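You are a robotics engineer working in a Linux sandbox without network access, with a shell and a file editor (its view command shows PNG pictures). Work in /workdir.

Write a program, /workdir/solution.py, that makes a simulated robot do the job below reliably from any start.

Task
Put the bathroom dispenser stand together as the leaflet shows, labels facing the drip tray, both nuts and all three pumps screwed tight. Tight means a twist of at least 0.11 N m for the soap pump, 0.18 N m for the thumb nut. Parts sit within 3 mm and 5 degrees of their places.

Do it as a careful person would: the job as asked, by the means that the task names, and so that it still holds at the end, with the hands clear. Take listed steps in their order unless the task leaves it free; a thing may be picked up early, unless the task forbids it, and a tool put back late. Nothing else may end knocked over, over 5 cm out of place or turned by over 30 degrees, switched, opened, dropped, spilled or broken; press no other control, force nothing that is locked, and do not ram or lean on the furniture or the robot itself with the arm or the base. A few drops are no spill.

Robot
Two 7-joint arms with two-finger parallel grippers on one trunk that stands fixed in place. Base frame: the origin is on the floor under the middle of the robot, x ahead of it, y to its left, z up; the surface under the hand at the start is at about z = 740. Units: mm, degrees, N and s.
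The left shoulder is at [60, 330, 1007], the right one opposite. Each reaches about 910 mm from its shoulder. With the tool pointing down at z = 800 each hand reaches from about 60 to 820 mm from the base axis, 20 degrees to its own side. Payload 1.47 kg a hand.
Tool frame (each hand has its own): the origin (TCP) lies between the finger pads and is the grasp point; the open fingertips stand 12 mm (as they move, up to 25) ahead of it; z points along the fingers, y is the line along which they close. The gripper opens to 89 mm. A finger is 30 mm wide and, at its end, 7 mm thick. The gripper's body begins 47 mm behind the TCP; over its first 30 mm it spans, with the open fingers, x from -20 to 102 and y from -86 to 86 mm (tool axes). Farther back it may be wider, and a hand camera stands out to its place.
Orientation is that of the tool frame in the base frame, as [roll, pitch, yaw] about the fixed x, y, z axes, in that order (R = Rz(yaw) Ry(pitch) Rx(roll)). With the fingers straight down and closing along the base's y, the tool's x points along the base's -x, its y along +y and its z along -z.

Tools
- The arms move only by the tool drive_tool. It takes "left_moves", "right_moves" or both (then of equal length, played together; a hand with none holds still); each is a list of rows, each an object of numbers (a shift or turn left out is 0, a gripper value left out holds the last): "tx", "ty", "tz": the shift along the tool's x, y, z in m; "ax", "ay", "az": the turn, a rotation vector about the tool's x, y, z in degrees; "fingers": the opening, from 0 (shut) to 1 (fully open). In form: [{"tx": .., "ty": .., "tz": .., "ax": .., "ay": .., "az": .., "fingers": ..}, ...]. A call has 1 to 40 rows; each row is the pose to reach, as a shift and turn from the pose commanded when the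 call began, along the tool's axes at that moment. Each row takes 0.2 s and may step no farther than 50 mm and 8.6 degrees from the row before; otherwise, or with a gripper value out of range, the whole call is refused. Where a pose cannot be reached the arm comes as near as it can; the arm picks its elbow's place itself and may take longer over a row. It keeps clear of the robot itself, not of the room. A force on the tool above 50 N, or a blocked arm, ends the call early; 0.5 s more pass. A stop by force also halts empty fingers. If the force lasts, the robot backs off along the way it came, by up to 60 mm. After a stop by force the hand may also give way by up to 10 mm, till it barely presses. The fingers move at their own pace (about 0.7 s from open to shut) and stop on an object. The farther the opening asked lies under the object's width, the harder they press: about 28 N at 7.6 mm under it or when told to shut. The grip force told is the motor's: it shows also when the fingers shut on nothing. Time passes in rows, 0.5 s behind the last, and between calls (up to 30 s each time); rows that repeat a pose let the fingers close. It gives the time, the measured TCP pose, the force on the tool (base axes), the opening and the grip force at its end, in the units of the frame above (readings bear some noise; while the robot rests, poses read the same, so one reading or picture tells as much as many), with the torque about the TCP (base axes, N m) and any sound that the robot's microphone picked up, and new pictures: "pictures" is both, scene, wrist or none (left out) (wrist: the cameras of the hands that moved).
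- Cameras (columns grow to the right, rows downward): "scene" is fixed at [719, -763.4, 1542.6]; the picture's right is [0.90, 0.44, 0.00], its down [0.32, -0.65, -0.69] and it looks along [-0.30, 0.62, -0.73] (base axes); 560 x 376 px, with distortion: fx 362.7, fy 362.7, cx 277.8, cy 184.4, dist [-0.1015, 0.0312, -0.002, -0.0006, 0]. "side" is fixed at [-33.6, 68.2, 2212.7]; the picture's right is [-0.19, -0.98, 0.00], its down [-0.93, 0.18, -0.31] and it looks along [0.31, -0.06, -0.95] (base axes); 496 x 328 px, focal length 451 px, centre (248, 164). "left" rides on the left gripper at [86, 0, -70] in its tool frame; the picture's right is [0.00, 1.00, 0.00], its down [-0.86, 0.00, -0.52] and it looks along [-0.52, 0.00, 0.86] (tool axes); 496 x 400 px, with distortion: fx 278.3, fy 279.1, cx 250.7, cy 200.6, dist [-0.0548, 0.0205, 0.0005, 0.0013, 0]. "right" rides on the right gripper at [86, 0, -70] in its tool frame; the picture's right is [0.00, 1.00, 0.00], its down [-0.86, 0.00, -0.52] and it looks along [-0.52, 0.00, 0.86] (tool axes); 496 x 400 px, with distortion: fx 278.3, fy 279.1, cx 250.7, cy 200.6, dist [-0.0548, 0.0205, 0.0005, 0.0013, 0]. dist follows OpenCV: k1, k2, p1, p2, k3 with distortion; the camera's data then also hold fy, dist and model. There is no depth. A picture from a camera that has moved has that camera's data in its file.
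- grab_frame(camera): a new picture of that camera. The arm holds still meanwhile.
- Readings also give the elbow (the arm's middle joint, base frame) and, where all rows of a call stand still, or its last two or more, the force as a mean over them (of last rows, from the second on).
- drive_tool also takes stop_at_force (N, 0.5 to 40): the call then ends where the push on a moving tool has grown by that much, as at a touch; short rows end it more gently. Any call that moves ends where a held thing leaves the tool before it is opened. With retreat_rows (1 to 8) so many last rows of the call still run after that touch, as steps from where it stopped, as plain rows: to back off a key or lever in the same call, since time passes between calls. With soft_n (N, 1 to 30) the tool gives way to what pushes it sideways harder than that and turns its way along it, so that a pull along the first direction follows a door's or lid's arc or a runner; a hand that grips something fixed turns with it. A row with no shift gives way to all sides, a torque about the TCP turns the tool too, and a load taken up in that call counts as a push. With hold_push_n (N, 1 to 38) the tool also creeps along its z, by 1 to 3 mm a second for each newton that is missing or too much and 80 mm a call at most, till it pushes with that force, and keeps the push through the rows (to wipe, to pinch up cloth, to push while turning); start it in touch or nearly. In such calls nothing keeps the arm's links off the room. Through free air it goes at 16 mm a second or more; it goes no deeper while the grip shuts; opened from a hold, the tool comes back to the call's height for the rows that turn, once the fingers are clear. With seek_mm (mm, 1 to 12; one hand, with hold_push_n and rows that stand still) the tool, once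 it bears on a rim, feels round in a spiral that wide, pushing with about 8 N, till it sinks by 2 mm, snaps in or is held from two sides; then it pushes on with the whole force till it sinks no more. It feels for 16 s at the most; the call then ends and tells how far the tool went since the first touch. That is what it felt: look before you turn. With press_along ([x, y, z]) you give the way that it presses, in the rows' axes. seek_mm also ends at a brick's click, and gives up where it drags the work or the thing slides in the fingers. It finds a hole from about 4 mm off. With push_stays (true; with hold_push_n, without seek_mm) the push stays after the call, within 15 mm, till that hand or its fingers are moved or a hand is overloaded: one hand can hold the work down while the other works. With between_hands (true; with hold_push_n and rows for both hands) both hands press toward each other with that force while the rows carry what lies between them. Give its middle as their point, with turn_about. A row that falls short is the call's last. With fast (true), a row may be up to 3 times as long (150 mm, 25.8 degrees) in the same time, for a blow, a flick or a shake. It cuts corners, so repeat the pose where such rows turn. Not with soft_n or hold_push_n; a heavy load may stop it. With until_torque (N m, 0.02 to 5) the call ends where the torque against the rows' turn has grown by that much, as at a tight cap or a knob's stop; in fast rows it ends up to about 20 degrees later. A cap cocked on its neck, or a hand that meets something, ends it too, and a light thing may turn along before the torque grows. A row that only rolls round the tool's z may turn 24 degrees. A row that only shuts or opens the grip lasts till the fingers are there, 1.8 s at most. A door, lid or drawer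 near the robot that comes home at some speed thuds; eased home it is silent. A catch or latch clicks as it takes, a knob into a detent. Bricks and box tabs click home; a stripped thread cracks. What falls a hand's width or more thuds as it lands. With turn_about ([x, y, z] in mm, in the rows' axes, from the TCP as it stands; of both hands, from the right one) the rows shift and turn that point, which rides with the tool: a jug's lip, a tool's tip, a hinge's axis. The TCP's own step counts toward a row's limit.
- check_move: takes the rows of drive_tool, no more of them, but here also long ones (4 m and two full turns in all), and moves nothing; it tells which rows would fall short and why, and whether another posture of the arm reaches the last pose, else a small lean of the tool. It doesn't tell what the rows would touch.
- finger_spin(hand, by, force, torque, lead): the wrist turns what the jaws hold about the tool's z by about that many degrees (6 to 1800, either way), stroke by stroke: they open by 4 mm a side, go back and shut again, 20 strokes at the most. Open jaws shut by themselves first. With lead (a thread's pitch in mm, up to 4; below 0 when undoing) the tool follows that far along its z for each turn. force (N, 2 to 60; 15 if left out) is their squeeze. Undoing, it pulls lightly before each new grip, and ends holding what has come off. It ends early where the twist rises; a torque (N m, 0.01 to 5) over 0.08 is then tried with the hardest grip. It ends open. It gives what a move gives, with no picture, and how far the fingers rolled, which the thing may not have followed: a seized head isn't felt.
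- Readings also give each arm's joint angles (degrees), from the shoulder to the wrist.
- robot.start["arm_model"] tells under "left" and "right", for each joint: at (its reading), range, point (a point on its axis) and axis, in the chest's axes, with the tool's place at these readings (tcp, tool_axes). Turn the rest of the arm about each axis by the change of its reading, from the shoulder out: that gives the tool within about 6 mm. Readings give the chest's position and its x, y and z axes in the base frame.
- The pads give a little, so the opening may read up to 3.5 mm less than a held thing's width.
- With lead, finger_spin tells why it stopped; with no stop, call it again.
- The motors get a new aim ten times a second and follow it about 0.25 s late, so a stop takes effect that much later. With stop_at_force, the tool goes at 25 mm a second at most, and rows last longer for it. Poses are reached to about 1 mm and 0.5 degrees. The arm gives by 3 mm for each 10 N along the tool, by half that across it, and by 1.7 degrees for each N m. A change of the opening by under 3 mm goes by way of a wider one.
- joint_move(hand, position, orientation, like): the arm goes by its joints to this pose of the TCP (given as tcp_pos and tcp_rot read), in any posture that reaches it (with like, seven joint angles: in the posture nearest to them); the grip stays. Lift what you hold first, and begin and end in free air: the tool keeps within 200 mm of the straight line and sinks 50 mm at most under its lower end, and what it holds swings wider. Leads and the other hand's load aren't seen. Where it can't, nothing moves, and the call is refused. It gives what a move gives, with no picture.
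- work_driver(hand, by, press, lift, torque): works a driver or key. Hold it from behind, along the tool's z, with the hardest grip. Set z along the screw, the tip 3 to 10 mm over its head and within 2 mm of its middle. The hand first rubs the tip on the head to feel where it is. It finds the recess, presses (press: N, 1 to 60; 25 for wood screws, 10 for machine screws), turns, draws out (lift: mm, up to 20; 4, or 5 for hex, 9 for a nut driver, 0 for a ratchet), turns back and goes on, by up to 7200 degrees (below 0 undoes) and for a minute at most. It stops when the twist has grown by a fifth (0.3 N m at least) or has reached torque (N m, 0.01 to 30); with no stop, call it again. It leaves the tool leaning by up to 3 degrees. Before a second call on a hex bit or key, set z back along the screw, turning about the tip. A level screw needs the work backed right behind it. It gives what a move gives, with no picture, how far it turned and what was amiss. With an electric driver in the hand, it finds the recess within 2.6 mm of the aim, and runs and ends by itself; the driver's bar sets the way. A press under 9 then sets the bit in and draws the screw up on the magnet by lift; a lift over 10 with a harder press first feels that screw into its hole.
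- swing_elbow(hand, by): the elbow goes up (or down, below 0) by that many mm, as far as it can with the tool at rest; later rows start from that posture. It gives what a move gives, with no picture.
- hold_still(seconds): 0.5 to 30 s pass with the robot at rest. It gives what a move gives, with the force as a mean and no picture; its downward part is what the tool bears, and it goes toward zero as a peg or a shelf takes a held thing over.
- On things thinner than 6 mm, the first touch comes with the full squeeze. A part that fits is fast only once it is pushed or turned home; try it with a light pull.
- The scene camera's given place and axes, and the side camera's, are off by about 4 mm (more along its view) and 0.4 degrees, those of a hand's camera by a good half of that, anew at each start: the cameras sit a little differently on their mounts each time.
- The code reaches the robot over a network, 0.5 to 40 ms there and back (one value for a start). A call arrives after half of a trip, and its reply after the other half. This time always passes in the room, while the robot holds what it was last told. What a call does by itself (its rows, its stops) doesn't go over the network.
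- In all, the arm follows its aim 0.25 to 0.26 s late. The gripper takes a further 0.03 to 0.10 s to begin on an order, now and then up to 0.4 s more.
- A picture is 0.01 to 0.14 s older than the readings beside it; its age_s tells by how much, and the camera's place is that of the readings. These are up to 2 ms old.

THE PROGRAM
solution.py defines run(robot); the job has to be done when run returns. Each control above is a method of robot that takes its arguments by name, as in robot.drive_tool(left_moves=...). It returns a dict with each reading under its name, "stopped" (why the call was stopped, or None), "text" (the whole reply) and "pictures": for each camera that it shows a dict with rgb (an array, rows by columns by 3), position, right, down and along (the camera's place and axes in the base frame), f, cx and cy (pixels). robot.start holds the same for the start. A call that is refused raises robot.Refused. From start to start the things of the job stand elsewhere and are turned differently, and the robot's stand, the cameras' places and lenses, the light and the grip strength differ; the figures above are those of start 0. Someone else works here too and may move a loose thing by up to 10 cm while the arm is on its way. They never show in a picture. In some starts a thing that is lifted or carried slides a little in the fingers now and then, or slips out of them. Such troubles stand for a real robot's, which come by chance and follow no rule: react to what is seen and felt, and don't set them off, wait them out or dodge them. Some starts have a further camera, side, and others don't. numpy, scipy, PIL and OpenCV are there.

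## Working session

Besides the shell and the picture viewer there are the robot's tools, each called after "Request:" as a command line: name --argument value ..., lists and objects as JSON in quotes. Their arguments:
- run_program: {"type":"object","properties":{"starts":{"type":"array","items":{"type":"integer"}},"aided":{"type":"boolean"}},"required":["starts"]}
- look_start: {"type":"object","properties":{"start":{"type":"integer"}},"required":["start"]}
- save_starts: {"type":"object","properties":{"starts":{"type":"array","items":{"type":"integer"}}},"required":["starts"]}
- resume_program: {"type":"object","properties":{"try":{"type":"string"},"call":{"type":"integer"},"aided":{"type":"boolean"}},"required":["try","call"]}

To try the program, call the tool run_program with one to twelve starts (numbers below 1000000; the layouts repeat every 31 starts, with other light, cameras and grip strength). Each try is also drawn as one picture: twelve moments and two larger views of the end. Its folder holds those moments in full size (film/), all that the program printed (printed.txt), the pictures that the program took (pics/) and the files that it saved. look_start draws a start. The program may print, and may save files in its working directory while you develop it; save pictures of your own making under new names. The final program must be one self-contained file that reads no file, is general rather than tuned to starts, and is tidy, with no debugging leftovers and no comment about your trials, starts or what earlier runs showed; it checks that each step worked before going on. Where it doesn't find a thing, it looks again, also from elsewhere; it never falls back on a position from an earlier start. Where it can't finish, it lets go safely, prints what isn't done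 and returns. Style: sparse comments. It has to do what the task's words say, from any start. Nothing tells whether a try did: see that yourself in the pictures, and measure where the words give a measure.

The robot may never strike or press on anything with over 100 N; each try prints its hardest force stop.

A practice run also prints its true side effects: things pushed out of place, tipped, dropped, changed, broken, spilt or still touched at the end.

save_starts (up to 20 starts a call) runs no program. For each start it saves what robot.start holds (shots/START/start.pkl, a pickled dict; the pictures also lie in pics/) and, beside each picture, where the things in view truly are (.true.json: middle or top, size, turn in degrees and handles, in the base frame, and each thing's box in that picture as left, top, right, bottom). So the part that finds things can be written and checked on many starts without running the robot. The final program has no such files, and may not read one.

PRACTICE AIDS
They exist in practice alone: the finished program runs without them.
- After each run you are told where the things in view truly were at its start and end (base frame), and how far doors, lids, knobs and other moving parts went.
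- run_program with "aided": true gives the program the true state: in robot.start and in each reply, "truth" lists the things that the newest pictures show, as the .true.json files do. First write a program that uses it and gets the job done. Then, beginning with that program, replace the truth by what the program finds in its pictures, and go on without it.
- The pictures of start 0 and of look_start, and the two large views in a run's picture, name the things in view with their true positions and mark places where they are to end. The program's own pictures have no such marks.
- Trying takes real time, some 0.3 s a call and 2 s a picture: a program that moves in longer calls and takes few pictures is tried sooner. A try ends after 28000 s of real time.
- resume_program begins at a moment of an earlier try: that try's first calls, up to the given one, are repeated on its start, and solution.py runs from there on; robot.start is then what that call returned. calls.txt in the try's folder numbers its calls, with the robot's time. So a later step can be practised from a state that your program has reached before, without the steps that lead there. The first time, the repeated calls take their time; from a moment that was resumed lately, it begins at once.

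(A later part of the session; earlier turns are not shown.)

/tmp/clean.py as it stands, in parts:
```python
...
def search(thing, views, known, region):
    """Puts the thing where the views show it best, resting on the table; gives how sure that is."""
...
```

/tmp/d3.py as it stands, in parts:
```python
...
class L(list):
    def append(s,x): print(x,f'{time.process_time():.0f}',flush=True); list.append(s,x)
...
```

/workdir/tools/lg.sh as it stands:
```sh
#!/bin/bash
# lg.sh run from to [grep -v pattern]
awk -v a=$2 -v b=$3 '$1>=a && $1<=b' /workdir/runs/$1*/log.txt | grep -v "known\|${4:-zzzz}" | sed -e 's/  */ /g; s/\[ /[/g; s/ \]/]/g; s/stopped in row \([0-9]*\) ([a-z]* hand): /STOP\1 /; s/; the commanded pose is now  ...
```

```bash
cd /workdir; W=220 tools/lg.sh 036_start200 430 502 "look\|support\|best_fit\|evidence\|install\|in_seat\|make_sure\|settle" | sed 's/q\[[^]]*\]//' | cut -c1-170| head -100
```

```text
 430 765.9 > l d26 [-36.4 570.9 213 0 0 -177.2] @[638.7 98.6 938.3]  F[0.1 0.7 0.4] T[-0.02, 0.03, 0.04] w45.7
 431 768.2 > l d2 [0 0 46 0 0 0] {f6} @[638 99.5 892.1]  F[-0.2 0.4 -0.1] T[0.0, -0.01, 0.0] w45.7
 432 769.0 > l d1 [-0.8 -0.8 5.1 0 0 0] {f6} @[639.8 99.1 887.4]  F[0 -0.4 -0.3] T[0.04, -0.02, 0.02] w45.7
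 433 770.0 > l d1 [0 0 0 0 0 0] @[639.7 99.2 887.4]  F[-0.7 0.4 0] T[-0.01, 0.0, -0.01] w32.1
 434 770.8 > l d1 [0 0 -5 0 0 0] @[639.3 99.3 888.7]  F[-0.8 0.7 -2.1] T[0.04, 0.04, -0.02] w32.1
 435 771.9 > l d3 [0 0 0 0 0 -25] @[639.8 100.1 892]  F[-0.8 0.3 0] T[-0.01, -0.03, 0.01] w32.1
 436 773.0 > l d3 [0 0 -8 0 0 0] {f6} @[639.6 98.8 900.3]  F[-0.6 0.2 0.7] T[-0.03, -0.02, -0.02] w32.1
 437 774.5 > l d5 [0 0 0 0 0 -112.4] @[640.1 99.3 899.6]  F[0.9 -0.4 0.1] T[0.02, -0.02, -0.03] w32.1
 437 774.5 lower 2.50 True
 438 775.2 > l d1 [-1.1 -0.1 1.9 0 0 0] {f6} @[638.8 100.6 898.3]  F[0 -0.1 0.6] T[0.01, 0.0, 0.0] w32.1
 439 775.9 > l d1 [0.3 1 1 0 0 0] {f6} @[638.9 98.9 897.5]  F[0.4 -0.5 -0.4] T[-0.01, 0.02, 0.02] w32.1
 440 777.1 > l d7 [0 0 24.5 0 0 0] {f6} @[638.6 98.8 888.4]  F[-1.6 0.3 -3.2] T[0.06, 0.09, -0.04] w32.1 STOP4  changed by as much as was asked; the commanded pose now li
 440 777.1 = lower True 
 441 778.7 > l d1 [0 0 0 0 0 0] @[638.7 98.8 888.6]  F[-0.5 -0.8 0.2] T[0.01, 0.02, 0.0] w46.0
 442 779.8 > l d3 [-0.1 -0.1 -60 0 0 0] @[639 99.1 950.2]  F[-0.1 0 -0.1] T[-0.02, 0.0, -0.04] w46.0
 442 779.8 = turn_loose soap pump [630 100.2 850.2] yaw-95.5 | true [646.0, 106.0, 851.0] 127.0 0 err[-16 -5.8 -0.8] 
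 442 779.8 spout_error soap pump [630 100.2 850.2] yaw-95.5 | true [646.0, 106.0, 851.0] 127.0 0 err[-16 -5.8 -0.8] did not stay on its thread
 443 781.1 > l d3 [-30.6 2.5 -43.5 0.1 4.2 -5.7] @[608.1 100.2 993.7]  F[-0.4 -0.3 -0.8] T[0.02, 0.01, 0.01] w0.0
 445 784.3 > l d13 [31.4 -7.4 -1.9 -9.2 -15.7 -89.9] @[640.4 106.4 999.8]  F[0 -1.2 0.1] T[-0.01, -0.03, 0.01] w0.0
 446 784.3 fit 0.50 soap pump [628.9 99.7 851] yaw-93.9 tilt0.8 | true [627.0, 99.0, 851.0] -94.0 0 err[1.9 0.7 0]
 446 784.3 = spout_error 2.22 soap pump [628.6 99.4 850.8] yaw-93.9 | true [627.0, 99.0, 851.0] -94.0 0 err[1.6 0.4 -0.2] 
 446 784.3 = aim_spout soap pump [628.6 99.4 850.8] yaw-93.9 | true [627.0, 99.0, 851.0] -94.0 0 err[1.6 0.4 -0.2] 
 446 784.3 screw soap pump [628.6 99.4 850.8] yaw-93.9 | true [627.0, 99.0, 851.0] -94.0 0 err[1.6 0.4 -0.2]
 447 788.2 > l d14 [8.6 -1.4 59 13 12.1 93.2] @[639.3 100 939.9]  F[-1.3 -0.7 0] T[-0.01, -0.02, 0.02] w46.1
 448 790.5 > l d2 [0 0 46 0 0 0] {f6} @[639.1 98.2 893.4]  F[0.4 0.2 0.4] T[0.05, 0.01, -0.01] w46.1
 449 791.3 > l d1 [-1.5 -0.5 6.4 0 0 0] {f6} @[637.6 98.7 887]  F[0.8 -0.2 0.4] T[0.02, -0.03, -0.02] w46.1
 450 792.4 > l d1 [0 0 0 0 0 0] @[636.6 99.4 886.7]  F[0.2 -1.2 -0.4] T[-0.02, 0.0, 0.0] w32.0
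 451 794.6 > l d7 [0 0 0 0 0 162.9] {'hp': 4, 'ut': 0.13} @[638.1 99.2 885.5]  F[0.1 -0.3 3.8] T[0.06, 0.03, 0.02] w32.0
 452 795.5 > l d1 [0 0 0 0 0 0] @[636.9 99 882.6]  F[-0.5 -0.3 0.2] T[0.02, -0.01, 0.02] w46.2
 453 796.6 > l d3 [-0.6 -0.6 -50.4 -0.3 -0.1 0] @[637.4 98.3 932.7]  F[0.2 0.1 -0.3] T[-0.01, 0.04, -0.02] w46.2
 454 798.7 > l d8 [0 0 0 0 0 -180] {'ut': 0.3} @[637.7 99.2 932.3]  F[-0.2 0 1.2] T[-0.04, 0.05, 0.03] w46.2
 455 800.9 > l d2 [0 0 42 0 0 0] {f6} @[638.2 99.1 891.3]  F[-0.1 -0.1 -0.1] T[0.02, -0.05, 0.0] w46.2
 456 801.6 > l d1 [-0.6 0.1 4.3 0 0 0] {f6} @[637.2 98.2 886.3]  F[-0.3 0.4 -0.9] T[-0.01, 0.01, -0.01] w46.2
 457 802.9 > l d1 [0 0 0 0 0 0] @[637.2 98.4 886.3]  F[0 0.2 -0.2] T[0.02, -0.03, 0.03] w31.9
 458 805.3 > l d8 [0 0 0 0 0 180] {'hp': 4, 'ut': 0.13} @[637.8 98.6 885]  F[0.8 0.3 3.1] T[-0.08, 0.04, -0.02] w31.9
 459 806.2 > l d1 [0 0 0 0 0 0] @[637.4 98.5 882.4]  F[0.1 -0.6 0.2] T[0.01, -0.03, -0.03] w46.1
 460 807.3 > l d3 [-0.5 0.6 -50.6 0.4 0.2 0.5] @[637 98.6 933.4]  F[-0.2 -0.4 -0.6] T[-0.01, -0.01, 0.0] w46.1
 461 809.4 > l d8 [0 0 0 0 0 -180] {'ut': 0.3} @[637.9 99.7 933.7]  F[0.2 -1 1] T[-0.02, 0.04, -0.01] w46.1
 462 811.5 > l d2 [0 0 42 0 0 0] {f6} @[636.4 99.5 891.6]  F[-0.1 -0.2 0] T[-0.02, -0.02, 0.02] w46.1
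 463 812.3 > l d1 [1.1 0.9 4.6 0 0 0] {f6} @[638.7 98.3 886.7]  F[0.5 0 0.4] T[-0.01, 0.01, 0.01] w46.1
 464 813.0 > l d1 [-0.6 -0.5 -0.2 0 0 0] {f6} @[638.5 98.4 886.4]  F[-0.6 0 0.1] T[0.01, -0.05, -0.03] w46.1
 465 814.4 > l d1 [0 0 0 0 0 0] @[637.8 98.9 886.3]  F[0.6 -1 -0.7] T[0.0, 0.02, -0.01] w32.2
 466 816.7 > l d8 [0 0 0 0 0 179.8] {'hp': 4, 'ut': 0.13} @[638 98.9 884.9]  F[-2 -0.4 3.8] T[0.07, 0.09, -0.01] w32.2
 467 818.0 > l d1 [0 0 0 0 0 0] @[638 99 884.9]  F[0.5 0.2 -0.1] T[-0.03, 0.02, 0.01] w46.1
 468 819.1 > l d2 [0.6 -0.1 -48.1 0 -0.3 -0.1] @[636.9 98.8 930.8]  F[0.7 0.2 0.3] T[0.03, -0.03, 0.02] w46.1
 469 821.2 > l d8 [0 0 0 0 0 -180] {'ut': 0.3} @[637.7 99.6 930.7]  F[-0.5 -0.1 0.8] T[0.03, -0.03, 0.03] w46.1
 470 823.4 > l d2 [0 0 42 0 0 0] {f6} @[638 98.3 888.8]  F[0.4 -0.8 0.4] T[0.02, 0.02, 0.0] w46.1
 471 824.3 > l d1 [0 0 0 0 0 0] @[637.9 98.4 888.9]  F[0.9 0.4 -0.9] T[-0.03, 0.02, 0.01] w32.1
 472 826.6 > l d8 [0 0 0 0 0 179.7] {'hp': 4, 'ut': 0.13} @[637.7 98.2 887.2]  F[-1.4 2 3] T[0.06, 0.04, -0.02] w32.1
 473 827.5 > l d1 [0 0 0 0 0 0] @[637.7 98.2 885]  F[-0.2 -0.5 -0.6] T[-0.01, 0.01, 0.03] w45.8
 474 828.5 > l d2 [0 0.5 -48 -0.1 -0.1 0.5] @[637.2 98.4 933.5]  F[0.2 -0.5 0.3] T[0.02, 0.0, 0.01] w45.8
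 475 830.5 > l d8 [0 0 0 0 0 -180] {'ut': 0.3} @[637.6 98.8 933.2]  F[0.3 0 -0.2] T[-0.01, 0.03, 0.0] w45.8
 476 832.7 > l d2 [0 0 42 0 0 0] {f6} @[636.6 98.9 890.3]  F[0.6 0 0.3] T[-0.01, -0.01, 0.0] w45.8
 477 833.4 > l d1 [1 0.3 3.3 0 0 0] {f6} @[639.3 98.6 888.3]  F[0.9 0.5 -0.2] T[0.0, 0.03, 0.0] w45.8
 478 834.1 > l d1 [-1.2 -0.5 1.1 0 0 0] {f6} @[637.5 98.9 886.8]  F[-0.6 0 0] T[-0.01, 0.06, 0.0] w45.8
 479 835.5 > l d1 [0 0 0 0 0 0] @[637.4 98.9 886.8]  F[0 -0.7 -0.8] T[0.01, -0.01, 0.03] w32.2
 480 836.6 > l d8 [0 0 0 0 0 179.9] {'hp': 4, 'ut': 0.13} @[637.8 99.1 886.4]  F[0.3 0.3 0] T[0.03, -0.08, -0.11] w31.9 STOP3 the torque grew by the amount asked
 480 836.6 tighten
 481 837.7 > l d3 [0 0 0 0 0 3.5] @[637.4 98.8 886.4]  F[-0.6 -1.2 1.1] T[0.02, 0.08, 0.01] w31.9
 482 838.8 > l d3 [0 0 0 0 0 3.5] @[637.6 98.8 886.4]  F[0.9 0.3 -0.8] T[-0.02, -0.08, 0.03] w31.9
 483 839.9 > l d3 [0 0 0 0 0 3.5] @[637.7 98.9 886.4]  F[0 0.9 -0.6] T[0.0, -0.04, 0.17] w31.9
 484 841.0 > l d3 [0 0 0 0 0 3.5] @[637.8 98.9 886.4]  F[0.1 -0.1 0.5] T[0.01, 0.0, 0.16] w31.9
 485 842.1 > l d3 [0 0 0 0 0 3.5] @[637.8 98.9 886.3]  F[-0.8 -1 0.4] T[-0.02, 0.0, 0.23] w31.9
 486 843.2 > l d3 [0 0 0 0 0 3.5] @[637.8 98.9 886.3]  F[0.3 -0.8 1] T[0.0, 0.01, 0.22] w31.9
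 486 843.2 = tighten True 
 487 844.1 > l d1 [0 0 0 0 0 0] @[637.8 98.9 886.3]  F[0 -0.7 0.3] T[0.0, -0.03, 0.01] w45.3
 488 845.5 > l d1 [0 0 0 0 0 0] @[637.8 98.9 886.3]  F[-0.1 0 1.5] T[-0.01, 0.02, -0.01] w31.7
 489 846.2 > l d1 [0 0 0 0 0 -3.5] @[637.8 99 886.3]  F[0.4 0 0.1] T[-0.01, -0.04, -0.03] w31.7
 490 847.1 > l d1 [0 0 0 0 0 0] @[637.8 98.9 886.4]  F[0.4 0.4 -0.3] T[0.0, 0.01, -0.01] w45.5
 491 848.4 > l d3 [0.4 0 -60 0 0 0] @[638.3 99.1 947.2]  F[-0.4 0.3 0.2] T[-0.01, 0.0, -0.03] w45.5
 491 848.4 = screw soap pump [630.3 104.2 850.8] yaw-125.9 | true [627.0, 99.0, 851.0] -94.0 0 err[3.3 5.2 -0.2] 
 491 848.4 trim_spout soap pump [630.3 104.2 845.4] yaw-125.9 | true [627.0, 99.0, 851.0] -94.0 0 err[3.3 5.2 -5.6]
 491 848.4 spout_error soap pump [630.3 104.2 845.4] yaw-125.9 | true [627.0, 99.0, 851.0] -94.0 0 err[3.3 5.2 -5.6] is not all the way down
 492 849.7 > l d3 [-30.9 1.7 -41.1 0.1 3.7 -2.9] @[609.3 115.4 984.7]  F[-0.3 0 0.2] T[-0.04, -0.04, -0.03] w0.0
 494 852.9 > l d13 [31.4 -7.4 -1.9 -9.2 -15.7 -89.9] @[641.1 105.6 991.5]  F[0.3 0.8 0.5] T[-0.02, 0.03, -0.02] w0.0
 495 852.9 fit 0.53 soap pump [629.9 102.5 845.1] yaw-110.5 tilt1.5 | true [628.0, 102.0, 845.0] -110.0 0 err[1.9 0.5 0.1]
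 495 852.9 = spout_error -14.06 soap pump [629.2 102.2 845.2] yaw-110.1 | true [628.0, 102.0, 845.0] -110.0 0 err[1.2 0.2 0.2] 
 496 856.3 > l d12 [7.9 0 54.2 11.1 13.2 79.6] @[637.9 100 937.2]  F[0.1 -0.4 1] T[0.01, -0.01, 0.02] w46.4
 497 858.6 > l d2 [0 0 46 0 0 0] {f6} @[637.3 98.7 891.7]  F[0.3 0.4 0.1] T[0.01, 0.02, 0.02] w46.4
 498 859.3 > l d1 [0.3 -0.4 4.7 0 0 0] {f6} @[638.4 99.3 886.6]  F[-0.1 -0.3 -0.2] T[-0.01, -0.01, 0.01] w46.4
 499 860.4 > l d1 [0 0 0 0 0 0] @[638.4 99.2 886.7]  F[-1 0.3 0] T[0.03, -0.01, 0.01] w31.9
 500 861.1 > l d1 [0 0 0 0 0 -2.5] @[638.6 99.3 886.7]  F[0.5 -0.6 0.5] T[0.03, -0.04, -0.02] w31.9
 501 862.0 > l d1 [0 0 0 0 0 0] @[637.9 98.7 886.9]  F[0.7 0.3 -0.4] T[0.04, 0.0, -0.02] w46.0
 502 863.1 > l d3 [0 0 -60 0 0 0] @[639.1 98.1 947]  F[-0.6 0.2 -0.2] T[0.0, 0.01, -0.03] w46.0
 502 863.1 = trim_spout soap pump [629.2 102.2 845.2] yaw-110.1 | true [628.0, 102.0, 845.0] -110.0 0 err[1.2 0.2 0.2] 
 502 863.1 = fasten cpu4
 502 863.1 fasten
 502 863.1 bring soap pump [684.1 -252.7 767.7] yaw-141.7 tilt102.0 | true [684.0, -252.0, 767.0] -143.0 101 err[0.1 -0.7 0.7]
 502 863.1 = plan_step soap pump [684.1 -252.7 767.7] yaw-141.7 tilt102.0 | true [684.0, -252.0, 767.0] -143.0 101 err[0.1 -0.7 0.7] cpu2
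```

```bash
cd /workdir; cat > tools/catch2.py <<'E'
import sys,re,glob
rows=[]
for f in sorted(glob.glob('/workdir/runs/03*/log.txt')+glob.glob('/workdir/runs/04*/log.txt')):
    L=open(f).read().split('\n'); mode=None
    for l in L:
        l=re.sub(' +',' ',l); t=re.search(r'true \[[^]]*\] (\S+) (\S+)',l); y=re.search(r'yaw(\S+)',l)
        if re.search(r'\d aim_spout',l): mode='aim'; row=''; n=l.split()[0]; last=''; R=''
        if '= aim_spout' in l and t: aimed=float(t[1]); est=float(y[1]); mode='screw'; row=R+last+' ||'
        if mode=='screw' and '= screw' in l: row+=f' cnt{(float(y[1])-est+180)%360-180:.0f}'
        if mode=='screw' and '= make_sure soap' in l and t:
            rows.append(((float(t[1])-aimed+180)%360-180,f.split('/')[-2][:3]+'_'+f.split('start')[1].split('/')[0],n,row)); mode=None
        if '!!' in l: mode=None
        m=re.search(r'drive\d+ \[([^]]*)\](.*)@\[([^]]*)\].*F\[([^]]*)\] T\[([^]]*)\] w(\S+)',l)
        if mode and m:
            tw=list(map(float,m[1].split())); z=float(m[3].split()[2])-887; F=[float(x) for x in m[4].split()]; T=float(m[5].split(',')[2])
            if 30<float(m[6])<34 and z<25:
                if mode=='aim':
                    if 'stopped' in l: last=f' t{z:.1f} F{F[2]:.1f}'
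                    elif abs(tw[5])>1 and tw[5]!=-25: R=f'R{tw[5]:.0f}'; 
                    elif not any(tw) and z<5: g=z
                    if 'stopped' in l: last=f' dz{z-g:.1f} F{F[2]:.1f}'
                elif 'stopped' in l: row+=f' [{T*100:.0f}]'
                elif tw[5]==3.5: row+=f' {T*100:.0f}'
for r in sorted(rows): print(*r)
E
python3 tools/catch2.py | awk 'NR<=45 || NR%4==0'
```

```text
-16.0 036_200 424 R-112 dz1.0 F-3.2 || [-11] 1 3 17 16 23 22 cnt-32
-6.0 033_184 530 R3 dz0.2 F0.0 || [-14] 0 1 15 24 22 cnt-19
-6.0 036_204 426 R12 dz0.0 F-0.3 || [0] 14 20 18 18 12 21 17 44 cnt-25
-5.0 030_33 531 R14 dz0.0 F0.0 || [-12] 0 6 15 17 20 21 49 cnt-25
-5.0 031_135 646 R15 dz-0.2 F-0.2 || [-16] -2 9 11 15 19 33 cnt-23
-3.0 031_140 412 R154 dz0.3 F-0.2 || [-11] 3 4 23 13 15 16 35 cnt-22
-2.0 030_74 1019 R-36 dz0.2 F0.8 || [-15] 4 2 16 16 14 32 cnt-20
-2.0 031_135 929  || [-9] -2 7 9 13 15 25 35 cnt-23
-2.0 031_144 412 R145 dz0.1 F0.9 || [-8] 0 -1 19 26 cnt-13
-1.0 030_33 428 R117 dz0.1 F0.0 || [-12] -1 2 12 17 15 26 39 cnt-20
-1.0 030_33 682 R14 dz-0.2 F0.2 || [-12] -1 -1 19 16 19 42 cnt-18
-1.0 030_39 1105 R-19 dz0.1 F0.4 || [-1] 16 15 17 24 12 13 24 39 cnt-21
-1.0 030_39 1275 R42 dz0.0 F0.4 || [-13] 0 6 15 15 16 20 38 cnt-21
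-1.0 030_41 570 R160 dz0.2 F0.9 || [-16] 0 2 19 20 24 cnt-14
-1.0 030_74 931 R41 dz0.0 F0.9 || [-12] 0 2 14 21 19 33 cnt-17
-1.0 031_131 768 R-19 dz-0.2 F0.4 || [-12] -2 -5 16 17 22 22 cnt-19
-1.0 031_139 648 R53 dz-0.2 F0.1 || [-13] -4 0 16 16 16 45 cnt-19
-1.0 031_140 618 R36 dz0.4 F-0.6 || [-11] 0 0 16 15 16 15 41 cnt-20
-1.0 031_144 489 R84 dz0.3 F0.3 || [-11] 0 1 17 19 18 35 cnt-18
-1.0 031_149 519  || [-18] 2 1 13 21 21 42 cnt-19
-1.0 032_158 444 R32 dz-0.2 F-0.9 || [7] 10 17 18 27 cnt-5
-1.0 032_164 406 R114 dz0.0 F1.3 || [-16] 2 -4 15 21 15 17 33 cnt-20
-1.0 032_164 494 R-48 dz0.1 F-0.2 || [-14] -2 1 21 17 16 19 44 cnt-20
-1.0 032_168 454 R-66 dz-0.2 F0.3 || [-13] 2 5 22 16 17 19 42 cnt-20
-1.0 032_168 535 R-47 dz-0.1 F-0.1 || [-14] 0 4 12 17 24 37 cnt-17
-1.0 032_172 588 R-52 dz-0.5 F0.6 || [-7] 2 6 16 16 20 43 cnt-19
-1.0 033_173 591 R14 dz-0.1 F0.0 || [-2] 10 22 25 cnt-5
-1.0 033_179 428 R-37 dz-0.1 F-0.3 || [-12] 0 3 17 15 19 44 cnt-18
-1.0 033_179 519 R38 dz0.2 F0.0 || [-12] -2 6 16 19 17 22 46 cnt-21
-1.0 033_182 640 R-94 dz0.0 F0.3 || [-11] -2 5 13 16 17 25 cnt-19
-1.0 033_192 588 R39 dz-0.2 F1.2 || [-11] -4 6 20 17 15 26 38 cnt-21
-1.0 035_169 529 R-109 dz-0.4 F0.6 || [-12] 2 1 15 21 20 24 cnt-17
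-1.0 035_176 673 R-27 dz-0.2 F0.9 || [-9] 0 0 17 19 17 28 cnt-18
-1.0 035_178 503 R117 dz0.0 F0.5 || [-9] -2 2 20 18 21 30 cnt-18
-1.0 036_202 701 R-3 dz0.1 F0.2 || [-11] 1 -1 20 17 14 20 32 cnt-19
0.0 030_39 1193 R-65 dz0.2 F-0.2 || [-15] 2 1 17 17 21 33 cnt-18
0.0 030_41 647 R-8 dz0.1 F-0.1 || [-14] 0 -5 19 19 31 cnt-12
0.0 030_41 818 R34 dz-0.1 F-0.4 || [-14] 1 2 25 23 cnt-9
0.0 030_74 1125 R115 dz-0.3 F-0.2 || [-13] 0 4 15 18 20 22 cnt-17
0.0 031_128 512 R143 dz0.2 F-0.5 || [-15] 0 4 17 27 cnt-7
0.0 031_128 590 R125 dz0.2 F0.7 || [-10] 1 -1 16 25 17 cnt-15
0.0 031_128 692 R128 dz0.0 F-0.4 || [-15] -1 -2 19 18 19 24 cnt-17
0.0 031_135 749 R39 dz-0.1 F1.4 || [-9] 2 0 14 17 19 17 38 cnt-20
0.0 031_139 332 R90 dz0.0 F0.2 || [-14] -1 2 19 16 20 20 42 cnt-20
0.0 031_139 431 R40 dz0.2 F1.3 || [-7] 0 -2 14 14 16 15 38 cnt-19
0.0 031_149 706 R30 dz0.0 F0.6 || [-13] 3 2 19 21 13 26 35 cnt-22
0.0 032_158 548 R10 dz0.1 F-0.1 || [-15] 3 1 13 18 21 40 cnt-19
0.0 032_164 578 R-52 dz0.0 F0.4 || [-15] 1 2 14 16 19 19 22 36 cnt-21
0.0 032_168 355 R54 dz-0.1 F1.2 || [-4] 3 -3 17 19 18 18 40 cnt-19
0.0 033_173 696 R32 dz0.0 F-0.1 || [0] 4 12 18 14 19 15 29 cnt-20
0.0 033_179 347 R-65 dz0.2 F1.0 || [-11] 3 1 19 18 18 22 38 cnt-19
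0.0 033_185 383 R82 dz0.2 F1.2 || [-8] -3 1 16 17 18 26 cnt-16
0.0 035_169 614 R-109 dz0.2 F-0.5 || [-9] 2 5 20 17 17 28 cnt-17
0.0 035_181 513 R-22 dz0.2 F1.7 || [0] 16 13 22 15 17 21 42 cnt-19
0.0 036_200 539 R-110 dz0.2 F-0.2 || [-13] 0 6 18 18 18 26 cnt-16
0.0 036_204 541 R190 dz-0.1 F0.1 || [-10] -2 1 23 13 15 15 38 cnt-19
0.0 036_205 611 R41 dz-0.3 F1.0 || [-6] -1 4 18 18 21 37 cnt-18
1.0 033_169 530 R98 dz0.1 F0.7 || [-10] 3 -1 17 20 20 25 cnt-16
1.0 033_192 463 R21 dz0.2 F0.2 || [-16] 0 3 16 16 20 23 cnt-16
3.0 032_155 599 R-95 dz-0.1 F-0.1 || [-12] 1 2 21 23 cnt-9
```

```bash
cd /workdir; wc -l src/*.py; ls; ls runs 2>/dev/null | tail -20
```

```text
   346 src/p1_geometry.py
   150 src/p2_parts.py
   449 src/p3_fit.py
   222 src/p4_arm.py
   437 src/p5_room.py
   260 src/p6_cell.py
   516 src/p7_job.py
    77 src/x_base.py
    85 src/x_debug.py
    72 src/x_lab.py
    41 src/x_stress.py
  2655 total
__pycache__
old
pics
runs
shots
solution.py
src
start0
tools
view
033_start177
033_start178
033_start179
033_start181
033_start182
033_start184
033_start185
033_start192
034_start14
034_start169
035_start169
035_start176
035_start178
035_start181
035_start198
036_start200
036_start201
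036_start202
036_start204
036_start205
```

```bash
cd /workdir; cat src/p7_job.py | sed -n 1,520p
```

```text
# ---------------------------------------------------------------- the job

PUMP_RESTING, NUT_RESTING, SCREWING_HEIGHT = BOTTLE_TOP - 68.4, STUD_TOP - 2.5, TABLE + POST_TOP + 39
TOUCH, STROKE, SPOUT_DRIFT = {"stop_at_force": 6}, 145, 0.6

# The width in the grip, the opening and lift between strokes, the twists needed and aimed at, and the most turning.
Thread = collections.namedtuple("Thread", "width opening lift needed aim most")
NUT_THREAD, PUMP_THREAD = Thread(26.3, 38, 0, 0.18, 0.28, 3600), Thread(31.6, 46, 46, 0.11, 0.21, 1500)


class Job(Cell):
    def __init__(self, robot):
        super().__init__(robot)
        stand, self.taken_from, self.holder_trail = self.stand, None, []
        any_way = np.array([turn(z=yaw) for yaw in range(0, 360, 15)])
        self.tray.target = Target(shift(0, TRAY_ROW, PLATE) @ any_way[::12], stand, (17, 12), 10.5)
        self.bar.target = Target(shift(0, ROW, POST_TOP) @ any_way[::12], stand, (25, 22, 19), 4)
        for bottle, x in zip(self.bottles, SOCKETS):
            bottle.target = Target([shift(x, ROW, PLATE)], stand, (25, 22), 3)
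        self.studs = [Target(shift(x, ROW, NUT_RESTING) @ any_way[::2], stand, (6, 4), 2.5, 9.5, from_above=True)
                      for x in POSTS]
        self.necks = [Target(shift(z=PUMP_RESTING) @ any_way, bottle, (73, 10, 7), 3, 5.6) for bottle in self.bottles]

    def take(self, thing, pick):
        arm, goal, width = pick.arm, thing.pose @ pick.grasp.pose, pick.grasp.width
        start = shift(*pick.approach) @ goal
        if norm((start - arm.aim)[:3, 3]) > 3 or norm(rotation_between(arm.aim, start)) > 2:
            arm.line(start)
        stopped = arm.line(shift(*5 * unit(pick.approach)) @ goal, **TOUCH) or arm.line_up(goal, 1, 1.5, **TOUCH)
        blocked = stopped and norm((arm.pose - goal)[:3, 3]) > 5
        if blocked or abs(arm.grip(0) - width) > 4.5:
            arm.grip(width + pick.margins.gap)
            arm.line(start)
            thing.lose()
            raise Trouble(f"the fingers {'did not get to' if blocked else 'missed'} the {thing.name}")
        arm.held, self.taken_from = thing, thing.pose
        thing.views, thing.screwed, thing.hard_to_take = [], 0, False
        thing.attach(arm)
        if arm.slide(pick.lift, stop_at_force=14) or abs(arm.opening - width) > 4.5:
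            arm.line(goal, **TOUCH)
            self.let_go(self.taken_from, width + pick.margins.gap, pick.approach)
            thing.lose()
            raise Trouble(f"the {thing.name} did not come up with the hand")

    def let_go(self, pose, opening, retreat):
        arm = self.busy
        arm.held.attach(None)
        arm.held.pose, arm.held = pose, None
        arm.grip(opening)
        arm.slide(retreat)

    def in_hand(self, grasp, view):
        """Finds how the held thing sits in the fingers; False if it doesn't show there."""
        expected = inverse(grasp.pose)
        found = find_in_hand(self.held, expected, view, self.busy.opening)
        self.held.local = expected if found is None else found
        return found is not None

    def lower(self, goal, gates, slack, feel):
        """Lowers the hand till what it holds touches; False if that isn't at the height of the goal."""
        arm = self.busy
        for height in gates:
            gate = shift(z=height) @ goal
            touched = arm.line(gate, **TOUCH) or arm.line_up(gate, **TOUCH)
            if touched:
                break
        else:
            touched = arm.slide(((goal - arm.pose)[2, 3] - 14) * UP, step=4, **TOUCH)
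        if feel and (arm.pose - goal)[2, 3] > slack:
            arm.drive([np.zeros(6)] * 2, hold_push_n=9, seek_mm=4, press_along=(-arm.pose[2, :3]).tolist())
        return bool(touched) and (arm.pose - goal)[2, 3] < slack

    def put(self, thing, grasp, place):
        arm, target = self.busy, place.target
        self.go(arm, place.joints)
        for attempt in range(4):
            if target.base and abs(arm.opening - grasp.width) > 4.5:
                raise Trouble(f"the {thing.name} slid in the fingers")
            view = self.look()
            if not self.in_hand(grasp, view) and target.base:
                raise Trouble(f"the {thing.name} doesn't show in the hand")
            if target.base:
                self.check_stand(view)
            goal = target.poses[place.index] @ inverse(thing.local)
            hover = shift(z=target.hover) @ goal
            if norm((hover - arm.aim)[:3, 3]) > 3 or norm(rotation_between(arm.aim, hover)) > 1:
                arm.line(hover, step=8)
            if self.lower(goal, target.gates, target.slack, attempt > 0) or target.base is None:
                self.let_go(target.poses[place.index], max(grasp.width, arm.opening) + RELEASE.gap, place.retreat)
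                return
            arm.line(hover)
        raise Trouble(f"the {thing.name} does not go home")

    def carry(self, thing, plan):
        """Takes a thing after a fresh look at it, and sets it down; gives its target, or None if there is no plan."""
        seen_from = None
        for _ in range(6):
            move = plan()
            if move is None:
                return None
            pick, place = move
            self.go(pick.arm, pick.joints, pick.grasp.width + pick.margins.gap)
            if seen_from is not None and norm((pick.arm.pose - seen_from)[:3, 3]) < 60:
                break
            planned, seen_from = thing.pose, pick.arm.pose
            if not self.check(thing, self.look()):
                seen_from = None
            elif all(norm((new - old)[:3, 3]) < 12 and norm(rotation_between(old, new)) < 12
                     for old, new in ((planned, thing.pose), (seen_from, pick.arm.pose))):
                pick = plan_pick(pick.arm, thing, pick.grasp, self.known(thing), [pick.lift], pick.margins)
                if pick:
                    break
        else:
            raise Trouble(f"the {thing.name} does not stay where it is seen")
        self.take(thing, pick)
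        self.put(thing, pick.grasp, place)
        if place.target.base is None:
            self.check(thing, self.look())
        return place.target

    def spots(self, thing, target=None, keep_clear=()):
        """Places on the table for a thing, if possible in easy reach of the arm that is nearest to its target."""
        def liked(spots):
            reaches = norm(spots[:, :2] - shoulders[:, None])
            onward = reaches[np.argmin(norm(target.poses[0, :2, 3] - shoulders))] if target else 0
            return (2 * ramp(np.abs(reaches.min(0) - 460), 80, 220) + ramp(reaches.max(0), 600, 800)
                    + 4 * ramp(onward, 580, 720) + norm((spots - thing.middle)[:, :2]) / 400)

        shoulders = np.array([arm.chain.shoulder[:2] for arm in self.arms])
        return free_spots(thing, self.known(thing) + list(keep_clear), self.area, liked)

    def plan_step(self, thing, target, things, keep_clear, margins):
        """A move to the target, or else to a place on the table, if possible one that leads on to the target."""
        def leads_on(pose):
            return plan_move(self.arms, thing.placed_at(pose), target, things) is not None

        if isinstance(thing, Bottle) and target and not thing.label_found:
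            self.read_label(thing)
            target = target if thing.label_found else None
        move = target and plan_move(self.arms, thing, target, things, margins)
        if move is None:
            spots = self.spots(thing, target, keep_clear)
            move = target and plan_move(self.arms, thing, spots, things, margins, leads_on)
            move = move or plan_move(self.arms, thing, spots, things, margins)
        return move

    def slide_holder(self, ways):
        """Slides the pump holder by the first of these shifts that a hand can make; False if there is none."""
        holder, things = self.holder, self.known(self.holder)
        for way in ways:
            move = plan_move(self.arms, holder, Target([shift(*way) @ holder.pose]), things, lifts=[way + 3 * UP])
            if move:
                pick, place = move
                self.go(pick.arm, pick.joints, pick.grasp.width + pick.margins.gap)
                self.take(holder, pick)
                self.let_go(place.target.poses[0], pick.grasp.width + RELEASE.gap, place.retreat)
                self.check(holder, self.look())
                return True
        return False

    def uncover(self, thing):
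        """Slides the pump holder off a thing; False if it isn't in the way, or can't be moved."""
        holder = self.holder
        if holder.pose is None or holder.distance(thing.corners).min() > 45:
            return False
        self.holder_trail.append(holder.middle)
        moved = self.slide_holder(shoves(self.arms, holder, thing, self.known(holder, thing), self.area))
        if moved:
            thing.lose()
        return moved

    def return_holder(self):
        """Slides the pump holder back to where it stood, if need be by the way that it came."""
        holder = self.holder
        for _ in range(5):
            if self.holder_trail and holder.pose is None:
                self.hunt(holder)
            ways = [place - holder.middle for place in self.holder_trail]
            if not ways or norm(ways[0]) < 20:
                return
            ways = [part * way for part in (1, 0.7) for way in ways if norm(way) > 20]
            if not self.slide_holder(free_shifts(holder, ways, self.known(holder), 2)):
                break
        raise Trouble("the pump holder is not back in its place")

    def nudge(self, thing):
        """Drags a thing into the open with the fingertips on its top; False if there is no way to."""
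        plan = plan_nudge(self.arms, thing, self.known(thing))
        if plan:
            arm, tool, pull = plan
            self.go(arm, arm.chain.solve(shift(z=65) @ tool)[0], 0)
            arm.slide(-72 * UP, stop_at_force=3)
            parts = np.r_[np.zeros(6), np.linspace(0, 1, int(norm(pull) / 4) + 2)]
            arm.follow(shifted(arm.aim, np.outer(parts, pull)), hold_push_n=5, press_along=(-arm.pose[2, :3]).tolist())
            arm.slide(60 * UP)
            thing.lose(thing.middle + pull)
        return bool(plan)

    def bring(self, thing, target=None, keep_clear=(), waiting=()):
        """Brings a thing to the target, or just out of the way; what hinders that is set aside first."""
        def plan(goal, *without):
            return self.plan_step(thing, goal, self.known(thing, *without), keep_clear, margins)

        margins = ROOMY
        for _ in range(8):
            if thing.pose is None:
                self.hunt(thing)
            reached = self.carry(thing, lambda: plan(target))
            if reached:
                if target in (None, reached):
                    return
                margins = ROOMY
                continue
            skin = apply(thing.pose, thing.skin(10))
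            near = [t for t in self.known(thing, *waiting) if t.loose and not t.fitted and t.distance(skin).min() < 120]
            if near and plan(None, *near):
                hindrance = min(near, key=lambda t: (plan(None, t) is None, t.distance(skin).min()))
                self.bring(hindrance, None, keep_clear, (*waiting, thing))
            elif margins is ROOMY:
                margins = NARROW
            elif can_take(self.arms, thing, self.known(thing)) or not (self.uncover(thing) or self.nudge(thing)):
                break
        thing.lose()
        thing.hard_to_take = True
        raise Trouble(f"the {thing.name} cannot be taken")

    def set_aside(self):
        """Puts what the hand holds on the table, or else back where it was."""
        arm, thing = self.busy, self.held
        self.in_hand(Grasp(inverse(thing.local), arm.opening, 0), self.look())
        grasp, things = Grasp(inverse(thing.local), max(arm.opening, thing.holds[0][2]), 0), self.known(thing)
        for target in (self.spots(thing), Target([self.taken_from])):
            for _, index in pairings([(arm, grasp, arm.joints, 0)], target, things):
                place = plan_place(arm, thing, grasp, target, index, things)
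                if place:
                    return self.put(thing, grasp, place)
        raise Trouble(f"the {thing.name} cannot be set down")

    def review(self):
        """Measures the stand, and drops from it the parts that aren't held down and no longer show in their seats."""
        views = self.measure_stand()
        unlocked = [self.bar] if self.bar.fitted else self.bottles
        for part in [self.tray] + unlocked * (not any(nut.fitted for nut in self.nuts)):
            if part.fitted:
                seat = part.pose
                if not in_seat(part, views, self.known()):
                    part.lose()
                else:
                    part.pose = seat

    def recover(self):
        """After a step went wrong: empties the hand, and finds the stand and the parts that are lost."""
        arm, thing = self.busy, self.held
        if thing and arm.empty:
            self.let_go(None, 0, max(0, TABLE + 170 - arm.pose[2, 3]) * UP)
            thing.lose(arm.pose[:3, 3])
        elif thing:
            self.set_aside()
        if self.surveyed:
            self.review()
        for thing in (self.holder, *self.parts):
            if thing.pose is None and thing.lost_at is not None:
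                with contextlib.suppress(Trouble):
                    self.hunt(thing)

    def finish(self):
        """Leaves the hands empty and clear."""
        with contextlib.suppress(Trouble):
            if self.held and not self.busy.empty:
                self.set_aside()
        with contextlib.suppress(Trouble):
            if self.held and not self.busy.empty:
                self.busy.slide(-300 * UP, **TOUCH)
        with contextlib.suppress(Trouble):
            if self.held:
                self.let_go(None, self.busy.opening + ROOMY.gap, -70 * self.busy.pose[:3, 2] + 30 * UP)
            self.return_holder()
        with contextlib.suppress(Trouble):
            self.park()

    def clear_stand(self, *but):
        for part in self.known(self.stand, *but):
            stray = part.loose and not part.fitted and part.pose is not None and not part.seated
            if stray and part.distance(apply(self.stand.pose, self.stand.skin(5))).min() < 6:
                self.bring(part)

    def draw_stand_near(self):
        """Slides the stand by an empty socket till an upright hand reaches every screw."""
        stand = self.stand
        for _ in range(8):
            if spare_reach(self.arms, stand.pose) > 0 or any(bottle.fitted for bottle in self.bottles):
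                return
            self.clear_stand()
            plan = plan_drag(self.arms, stand, self.known(stand, *stand.riders), self.area)
            if plan is None:
                break
            arm, tool, pull, poses, hindrances = plan
            if hindrances:
                self.bring(hindrances[0], None, [Stand(pose) for pose in poses[::2]])
                continue
            self.go(arm, arm.chain.solve(shift(z=70) @ tool)[0], 0)
            self.check_stand(self.look())
            if arm.line(shift(z=26) @ tool, **TOUCH) or arm.line_up(shift(z=26) @ tool, 1.5, 2, **TOUCH):
                raise Trouble("the fingers did not get into the socket")
            arm.line(tool, **TOUCH)
            way = unit(pull)
            arm.slide(20 * way - 2 * UP, step=6)
            arm.slide(pull - 2 * UP, step=9)
            done = np.clip(((arm.pose - tool)[:3, 3] @ way - 10) / norm(pull), 0, 1)
            arm.slide(-17 * way + 4 * UP, step=6)
            arm.slide(70 * UP)
            stand.pose = blend(poses[0], poses[-1], done)
            self.measure_stand()
            if done < 0.3:
                raise Trouble("the stand did not slide")
        raise Trouble("the stand cannot be brought within reach")

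    def make_sure(self, part, fault, views=()):
        """Looks from two sides whether a part is in its seat."""
        part.views = self.look_round(part.middle, 220, 2, directions(55, 40), views or [self.look()], but=part)
        if not in_seat(part, part.views, self.known()):
            part.lose()
            raise Trouble(f"the {part.name} {fault}")

    def fix(self, part):
        part.pose = upright(*part.pose[:2, 3], yaw_of(part.pose), part.target.poses[0, 2, 3] - part.target.sink)
        part.attach(self.stand)

    def install(self, part):
        """Brings a part to its place on the stand, unless it is there."""
        if part.fitted:
            return
        if not part.seated:
            self.clear_stand(part)
            self.bring(part, part.target)
            self.make_sure(part, "does not sit in its place")
        self.fix(part)
        if isinstance(part, Bottle):
            part.label_found = False
            self.read_label(part)
            if not part.seated:
                part.attach(None)
                raise Trouble(f"the label of the {part.name} faces the wrong way")

    def hand_for(self, part):
        """The arm that turns a part from above, its postures over it by wrist angle, and its pose round it unwound."""
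        centre = upright(*part.pose[:2, 3], 180, SCREWING_HEIGHT) @ DOWN
        postures = {arm: arm.chain.solve(shift(z=50) @ centre, spare=2)[0] for arm in self.arms}
        arm = min(self.arms, key=lambda arm: strain(postures[arm]) + (arm is not self.busy))
        if np.isnan(postures[arm]).any():
            raise Trouble(f"the {part.name} is out of reach")
        sense = np.sign(arm.chain.axes[6] @ arm.chain.tool[:3, 2])
        return arm, lambda wound: np.r_[postures[arm][:6], sense * wound], centre @ turn(z=-sense * postures[arm][6])

    def grip_on_thread(self, part, thread, goal):
        arm = self.busy
        from_above = (arm.aim - goal)[2, 3] > 10
        blocked = from_above and arm.line(shift(z=4) @ goal, **TOUCH) or arm.line_up(goal, 1, 1.5, **TOUCH)
        if blocked or abs(arm.grip(0) - thread.width) > 4.5:
            arm.grip(thread.opening)
            arm.slide(60 * UP)
            raise Trouble(f"the fingers did not get round the {part.name}")

    def turn_loose(self, pump, angle):
        """Lifts a pump off the start of its thread, and sets it on again, turned by up to this angle."""
        arm, posture, centre = self.hand_for(pump)
        spout = signed_angle(centre[:3, 0], pump.pose[:3, 1], -UP)
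        starts = [start for start in spout + np.array([-180, 0, 180]) if 60 - STROKE < start < STROKE]
        start = min(starts, key=lambda start: abs(start + angle))
        end = np.clip(start + angle, -STROKE, STROKE)
        self.go(arm, posture(start), PUMP_THREAD.opening)
        self.grip_on_thread(pump, PUMP_THREAD, centre @ turn(z=start))
        for wound, pull in ((start - 25, 5), (start - 50, 2), (start - 75, 2)):
            arm.slide(pull * UP)
            arm.roll(-25, step=9)
            if not arm.slide(8 * UP, step=4, **TOUCH):
                arm.roll(end - wound)
                break
        else:
            end = wound
        self.lower(centre @ turn(z=end), (10,), 2.5, True)
        pump.pose = pump.pose @ turn(z=start - end)
        arm.grip(PUMP_THREAD.opening)
        arm.slide(60 * UP)

    def spout_error(self, pump, fault):
        """Makes sure of a pump on its bottle; gives the clockwise turn that would point its spout at the tray."""
        ways = directions(75, 55)
        behind = ways[unit(ways[:, :2]) @ pump.pose[:2, 1] > -0.45]
        self.make_sure(pump, fault, self.look_round(apply(pump.pose, 85 * UP), 190, 2, behind, but=pump))
        return signed_angle(pump.pose[:3, 1], self.stand.pose[:3, 1], -UP)

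    def aim_spout(self, pump):
        """Points the spout at the tray before the pump is screwed on, for its thread takes whole turns."""
        for attempt in range(6):
            off = self.spout_error(pump, "did not stay on its thread") - SPOUT_DRIFT
            if abs(off) < 2.3 + 0.3 * attempt:
                return
            self.turn_loose(pump, off)
        raise Trouble("the spout cannot be pointed at the tray")

    def trim_spout(self, pump):
        """Turns a tight pump a little with its bottle, if the spout has ended up askew."""
        off = self.spout_error(pump, "is not all the way down")
        if abs(off) > 3.5:
            arm, posture, centre = self.hand_for(pump)
            start = (signed_angle(centre[:3, 0], pump.pose[:3, 1], -UP) + 90) % 180 - 90
            self.go(arm, posture(start), PUMP_THREAD.opening)
            self.grip_on_thread(pump, PUMP_THREAD, centre @ turn(z=start))
            arm.roll(2.5 * np.sign(off))
            arm.grip(PUMP_THREAD.opening)
            arm.slide(60 * UP)

    def tighten(self, arm, thread, twists):
        """Turns on in small steps, noting the twists, till they show the thread to be tight or the fingers slip."""
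        for _ in range(14):
            if arm.wound > 168:
                break
            arm.drive([(0, 0, 0, 0, 0, 3.5)] * 3)
            if norm(arm.reading("ft_force")[:2]) > 9 or abs(arm.opening - thread.width) > 4.5:
                return False
            twists.append(arm.reading("torque")[2])
            if len(twists) > 1 and np.mean(twists[-2:]) > thread.aim:
                return True
        return sum(twist > thread.needed + 0.035 for twist in twists) > 2

    def screw(self, part, thread):
        """Turns a part home from above, stroke by stroke. A spout is kept between the fingers."""
        arm, posture, centre = self.hand_for(part)
        spout, wound, tight, twists = signed_angle(centre[:3, 0], part.pose[:3, 1], -UP), None, False, []
        for _ in range(20):
            start = (spout + STROKE) % 180 - STROKE if thread.lift else -STROKE
            goal = centre @ turn(z=start)
            if wound is None:
                self.go(arm, posture(start), thread.opening)
            elif arm.line(shift(z=thread.lift) @ centre @ turn(z=wound)) or arm.roll(start - wound, until_torque=0.3):
                break
            self.grip_on_thread(part, thread, goal)
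            tight = arm.roll(STROKE - start, hold_push_n=4, until_torque=0.13) and self.tighten(arm, thread, twists)
            turned = (signed_angle(goal[:3, 0], arm.pose[:3, 0], -UP) + 15) % 360 - 15
            wound, spout, part.pose = start + turned, spout + turned, part.pose @ turn(z=-turned)
            part.screwed += turned
            arm.grip(thread.opening)
            arm.aim = arm.pose
            if tight or part.screwed > thread.most:
                break
        if tight and thread.lift:
            # The bottle has turned along within its play, and is turned back to the middle of it.
            arm.grip(0)
            arm.roll(-3.5)
            arm.grip(thread.opening)
        arm.slide(60 * UP)
        if not tight:
            raise Trouble(f"the {part.name} did not get tight")

    def fasten(self, parts, target, thread):
        """Puts the handiest of these parts on its thread, unless one is there already, and screws it tight."""
        if any(part.fitted and part.target is target for part in parts):
            return
        free, axis = [part for part in parts if not part.fitted], target.poses[0, :3, 3]
        part = min(free, key=lambda part: (part.pose is None, part.hard_to_take, part.pose is None or norm(part.middle - axis)))
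        for other in free:
            other.target = target if other is part else None
        if not part.seated or part.screwed > thread.most:
            self.clear_stand(part)
            self.bring(part, target)
        down = part.pose[2, 3] < axis[2] - target.sink + 2
        try:
            if isinstance(part, Pump) and not part.screwed:
                self.aim_spout(part)
            elif not part.screwed:
                self.make_sure(part, "did not stay on its thread")
            self.screw(part, thread)
        except Trouble:
            part.lose()
            raise
        self.fix(part)
        if isinstance(part, Pump) and not down:
            self.trim_spout(part)
        elif not down:
            self.make_sure(part, "is not all the way down")

    def assemble(self):
        """Does what is left to do, in the leaflet's order."""
        if not self.surveyed:
            self.get_bearings()
        self.draw_stand_near()
        for part in (self.tray, *self.bottles, self.bar):
            self.install(part)
        for stud in self.studs:
            self.fasten(self.nuts, stud, NUT_THREAD)
        for neck in self.necks:
            self.fasten(self.pumps, neck, PUMP_THREAD)
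        self.return_holder()
        self.review()
        if not self.tray.fitted:
            raise Trouble("the drip tray is no longer in its place")


def run(robot):
    job, troubles = Job(robot), collections.Counter()
    while troubles.total() < 15 and max(troubles.values(), default=0) < 4:
        try:
            if troubles:
                job.recover()
            job.assemble()
            break
        except Exception as trouble:
            print(trouble)
            troubles[str(trouble)] += 1
    job.finish()
    missing = [part.name for part in job.parts if not part.fitted]
    if missing:
        print("Not in place:", ", ".join(missing))
```

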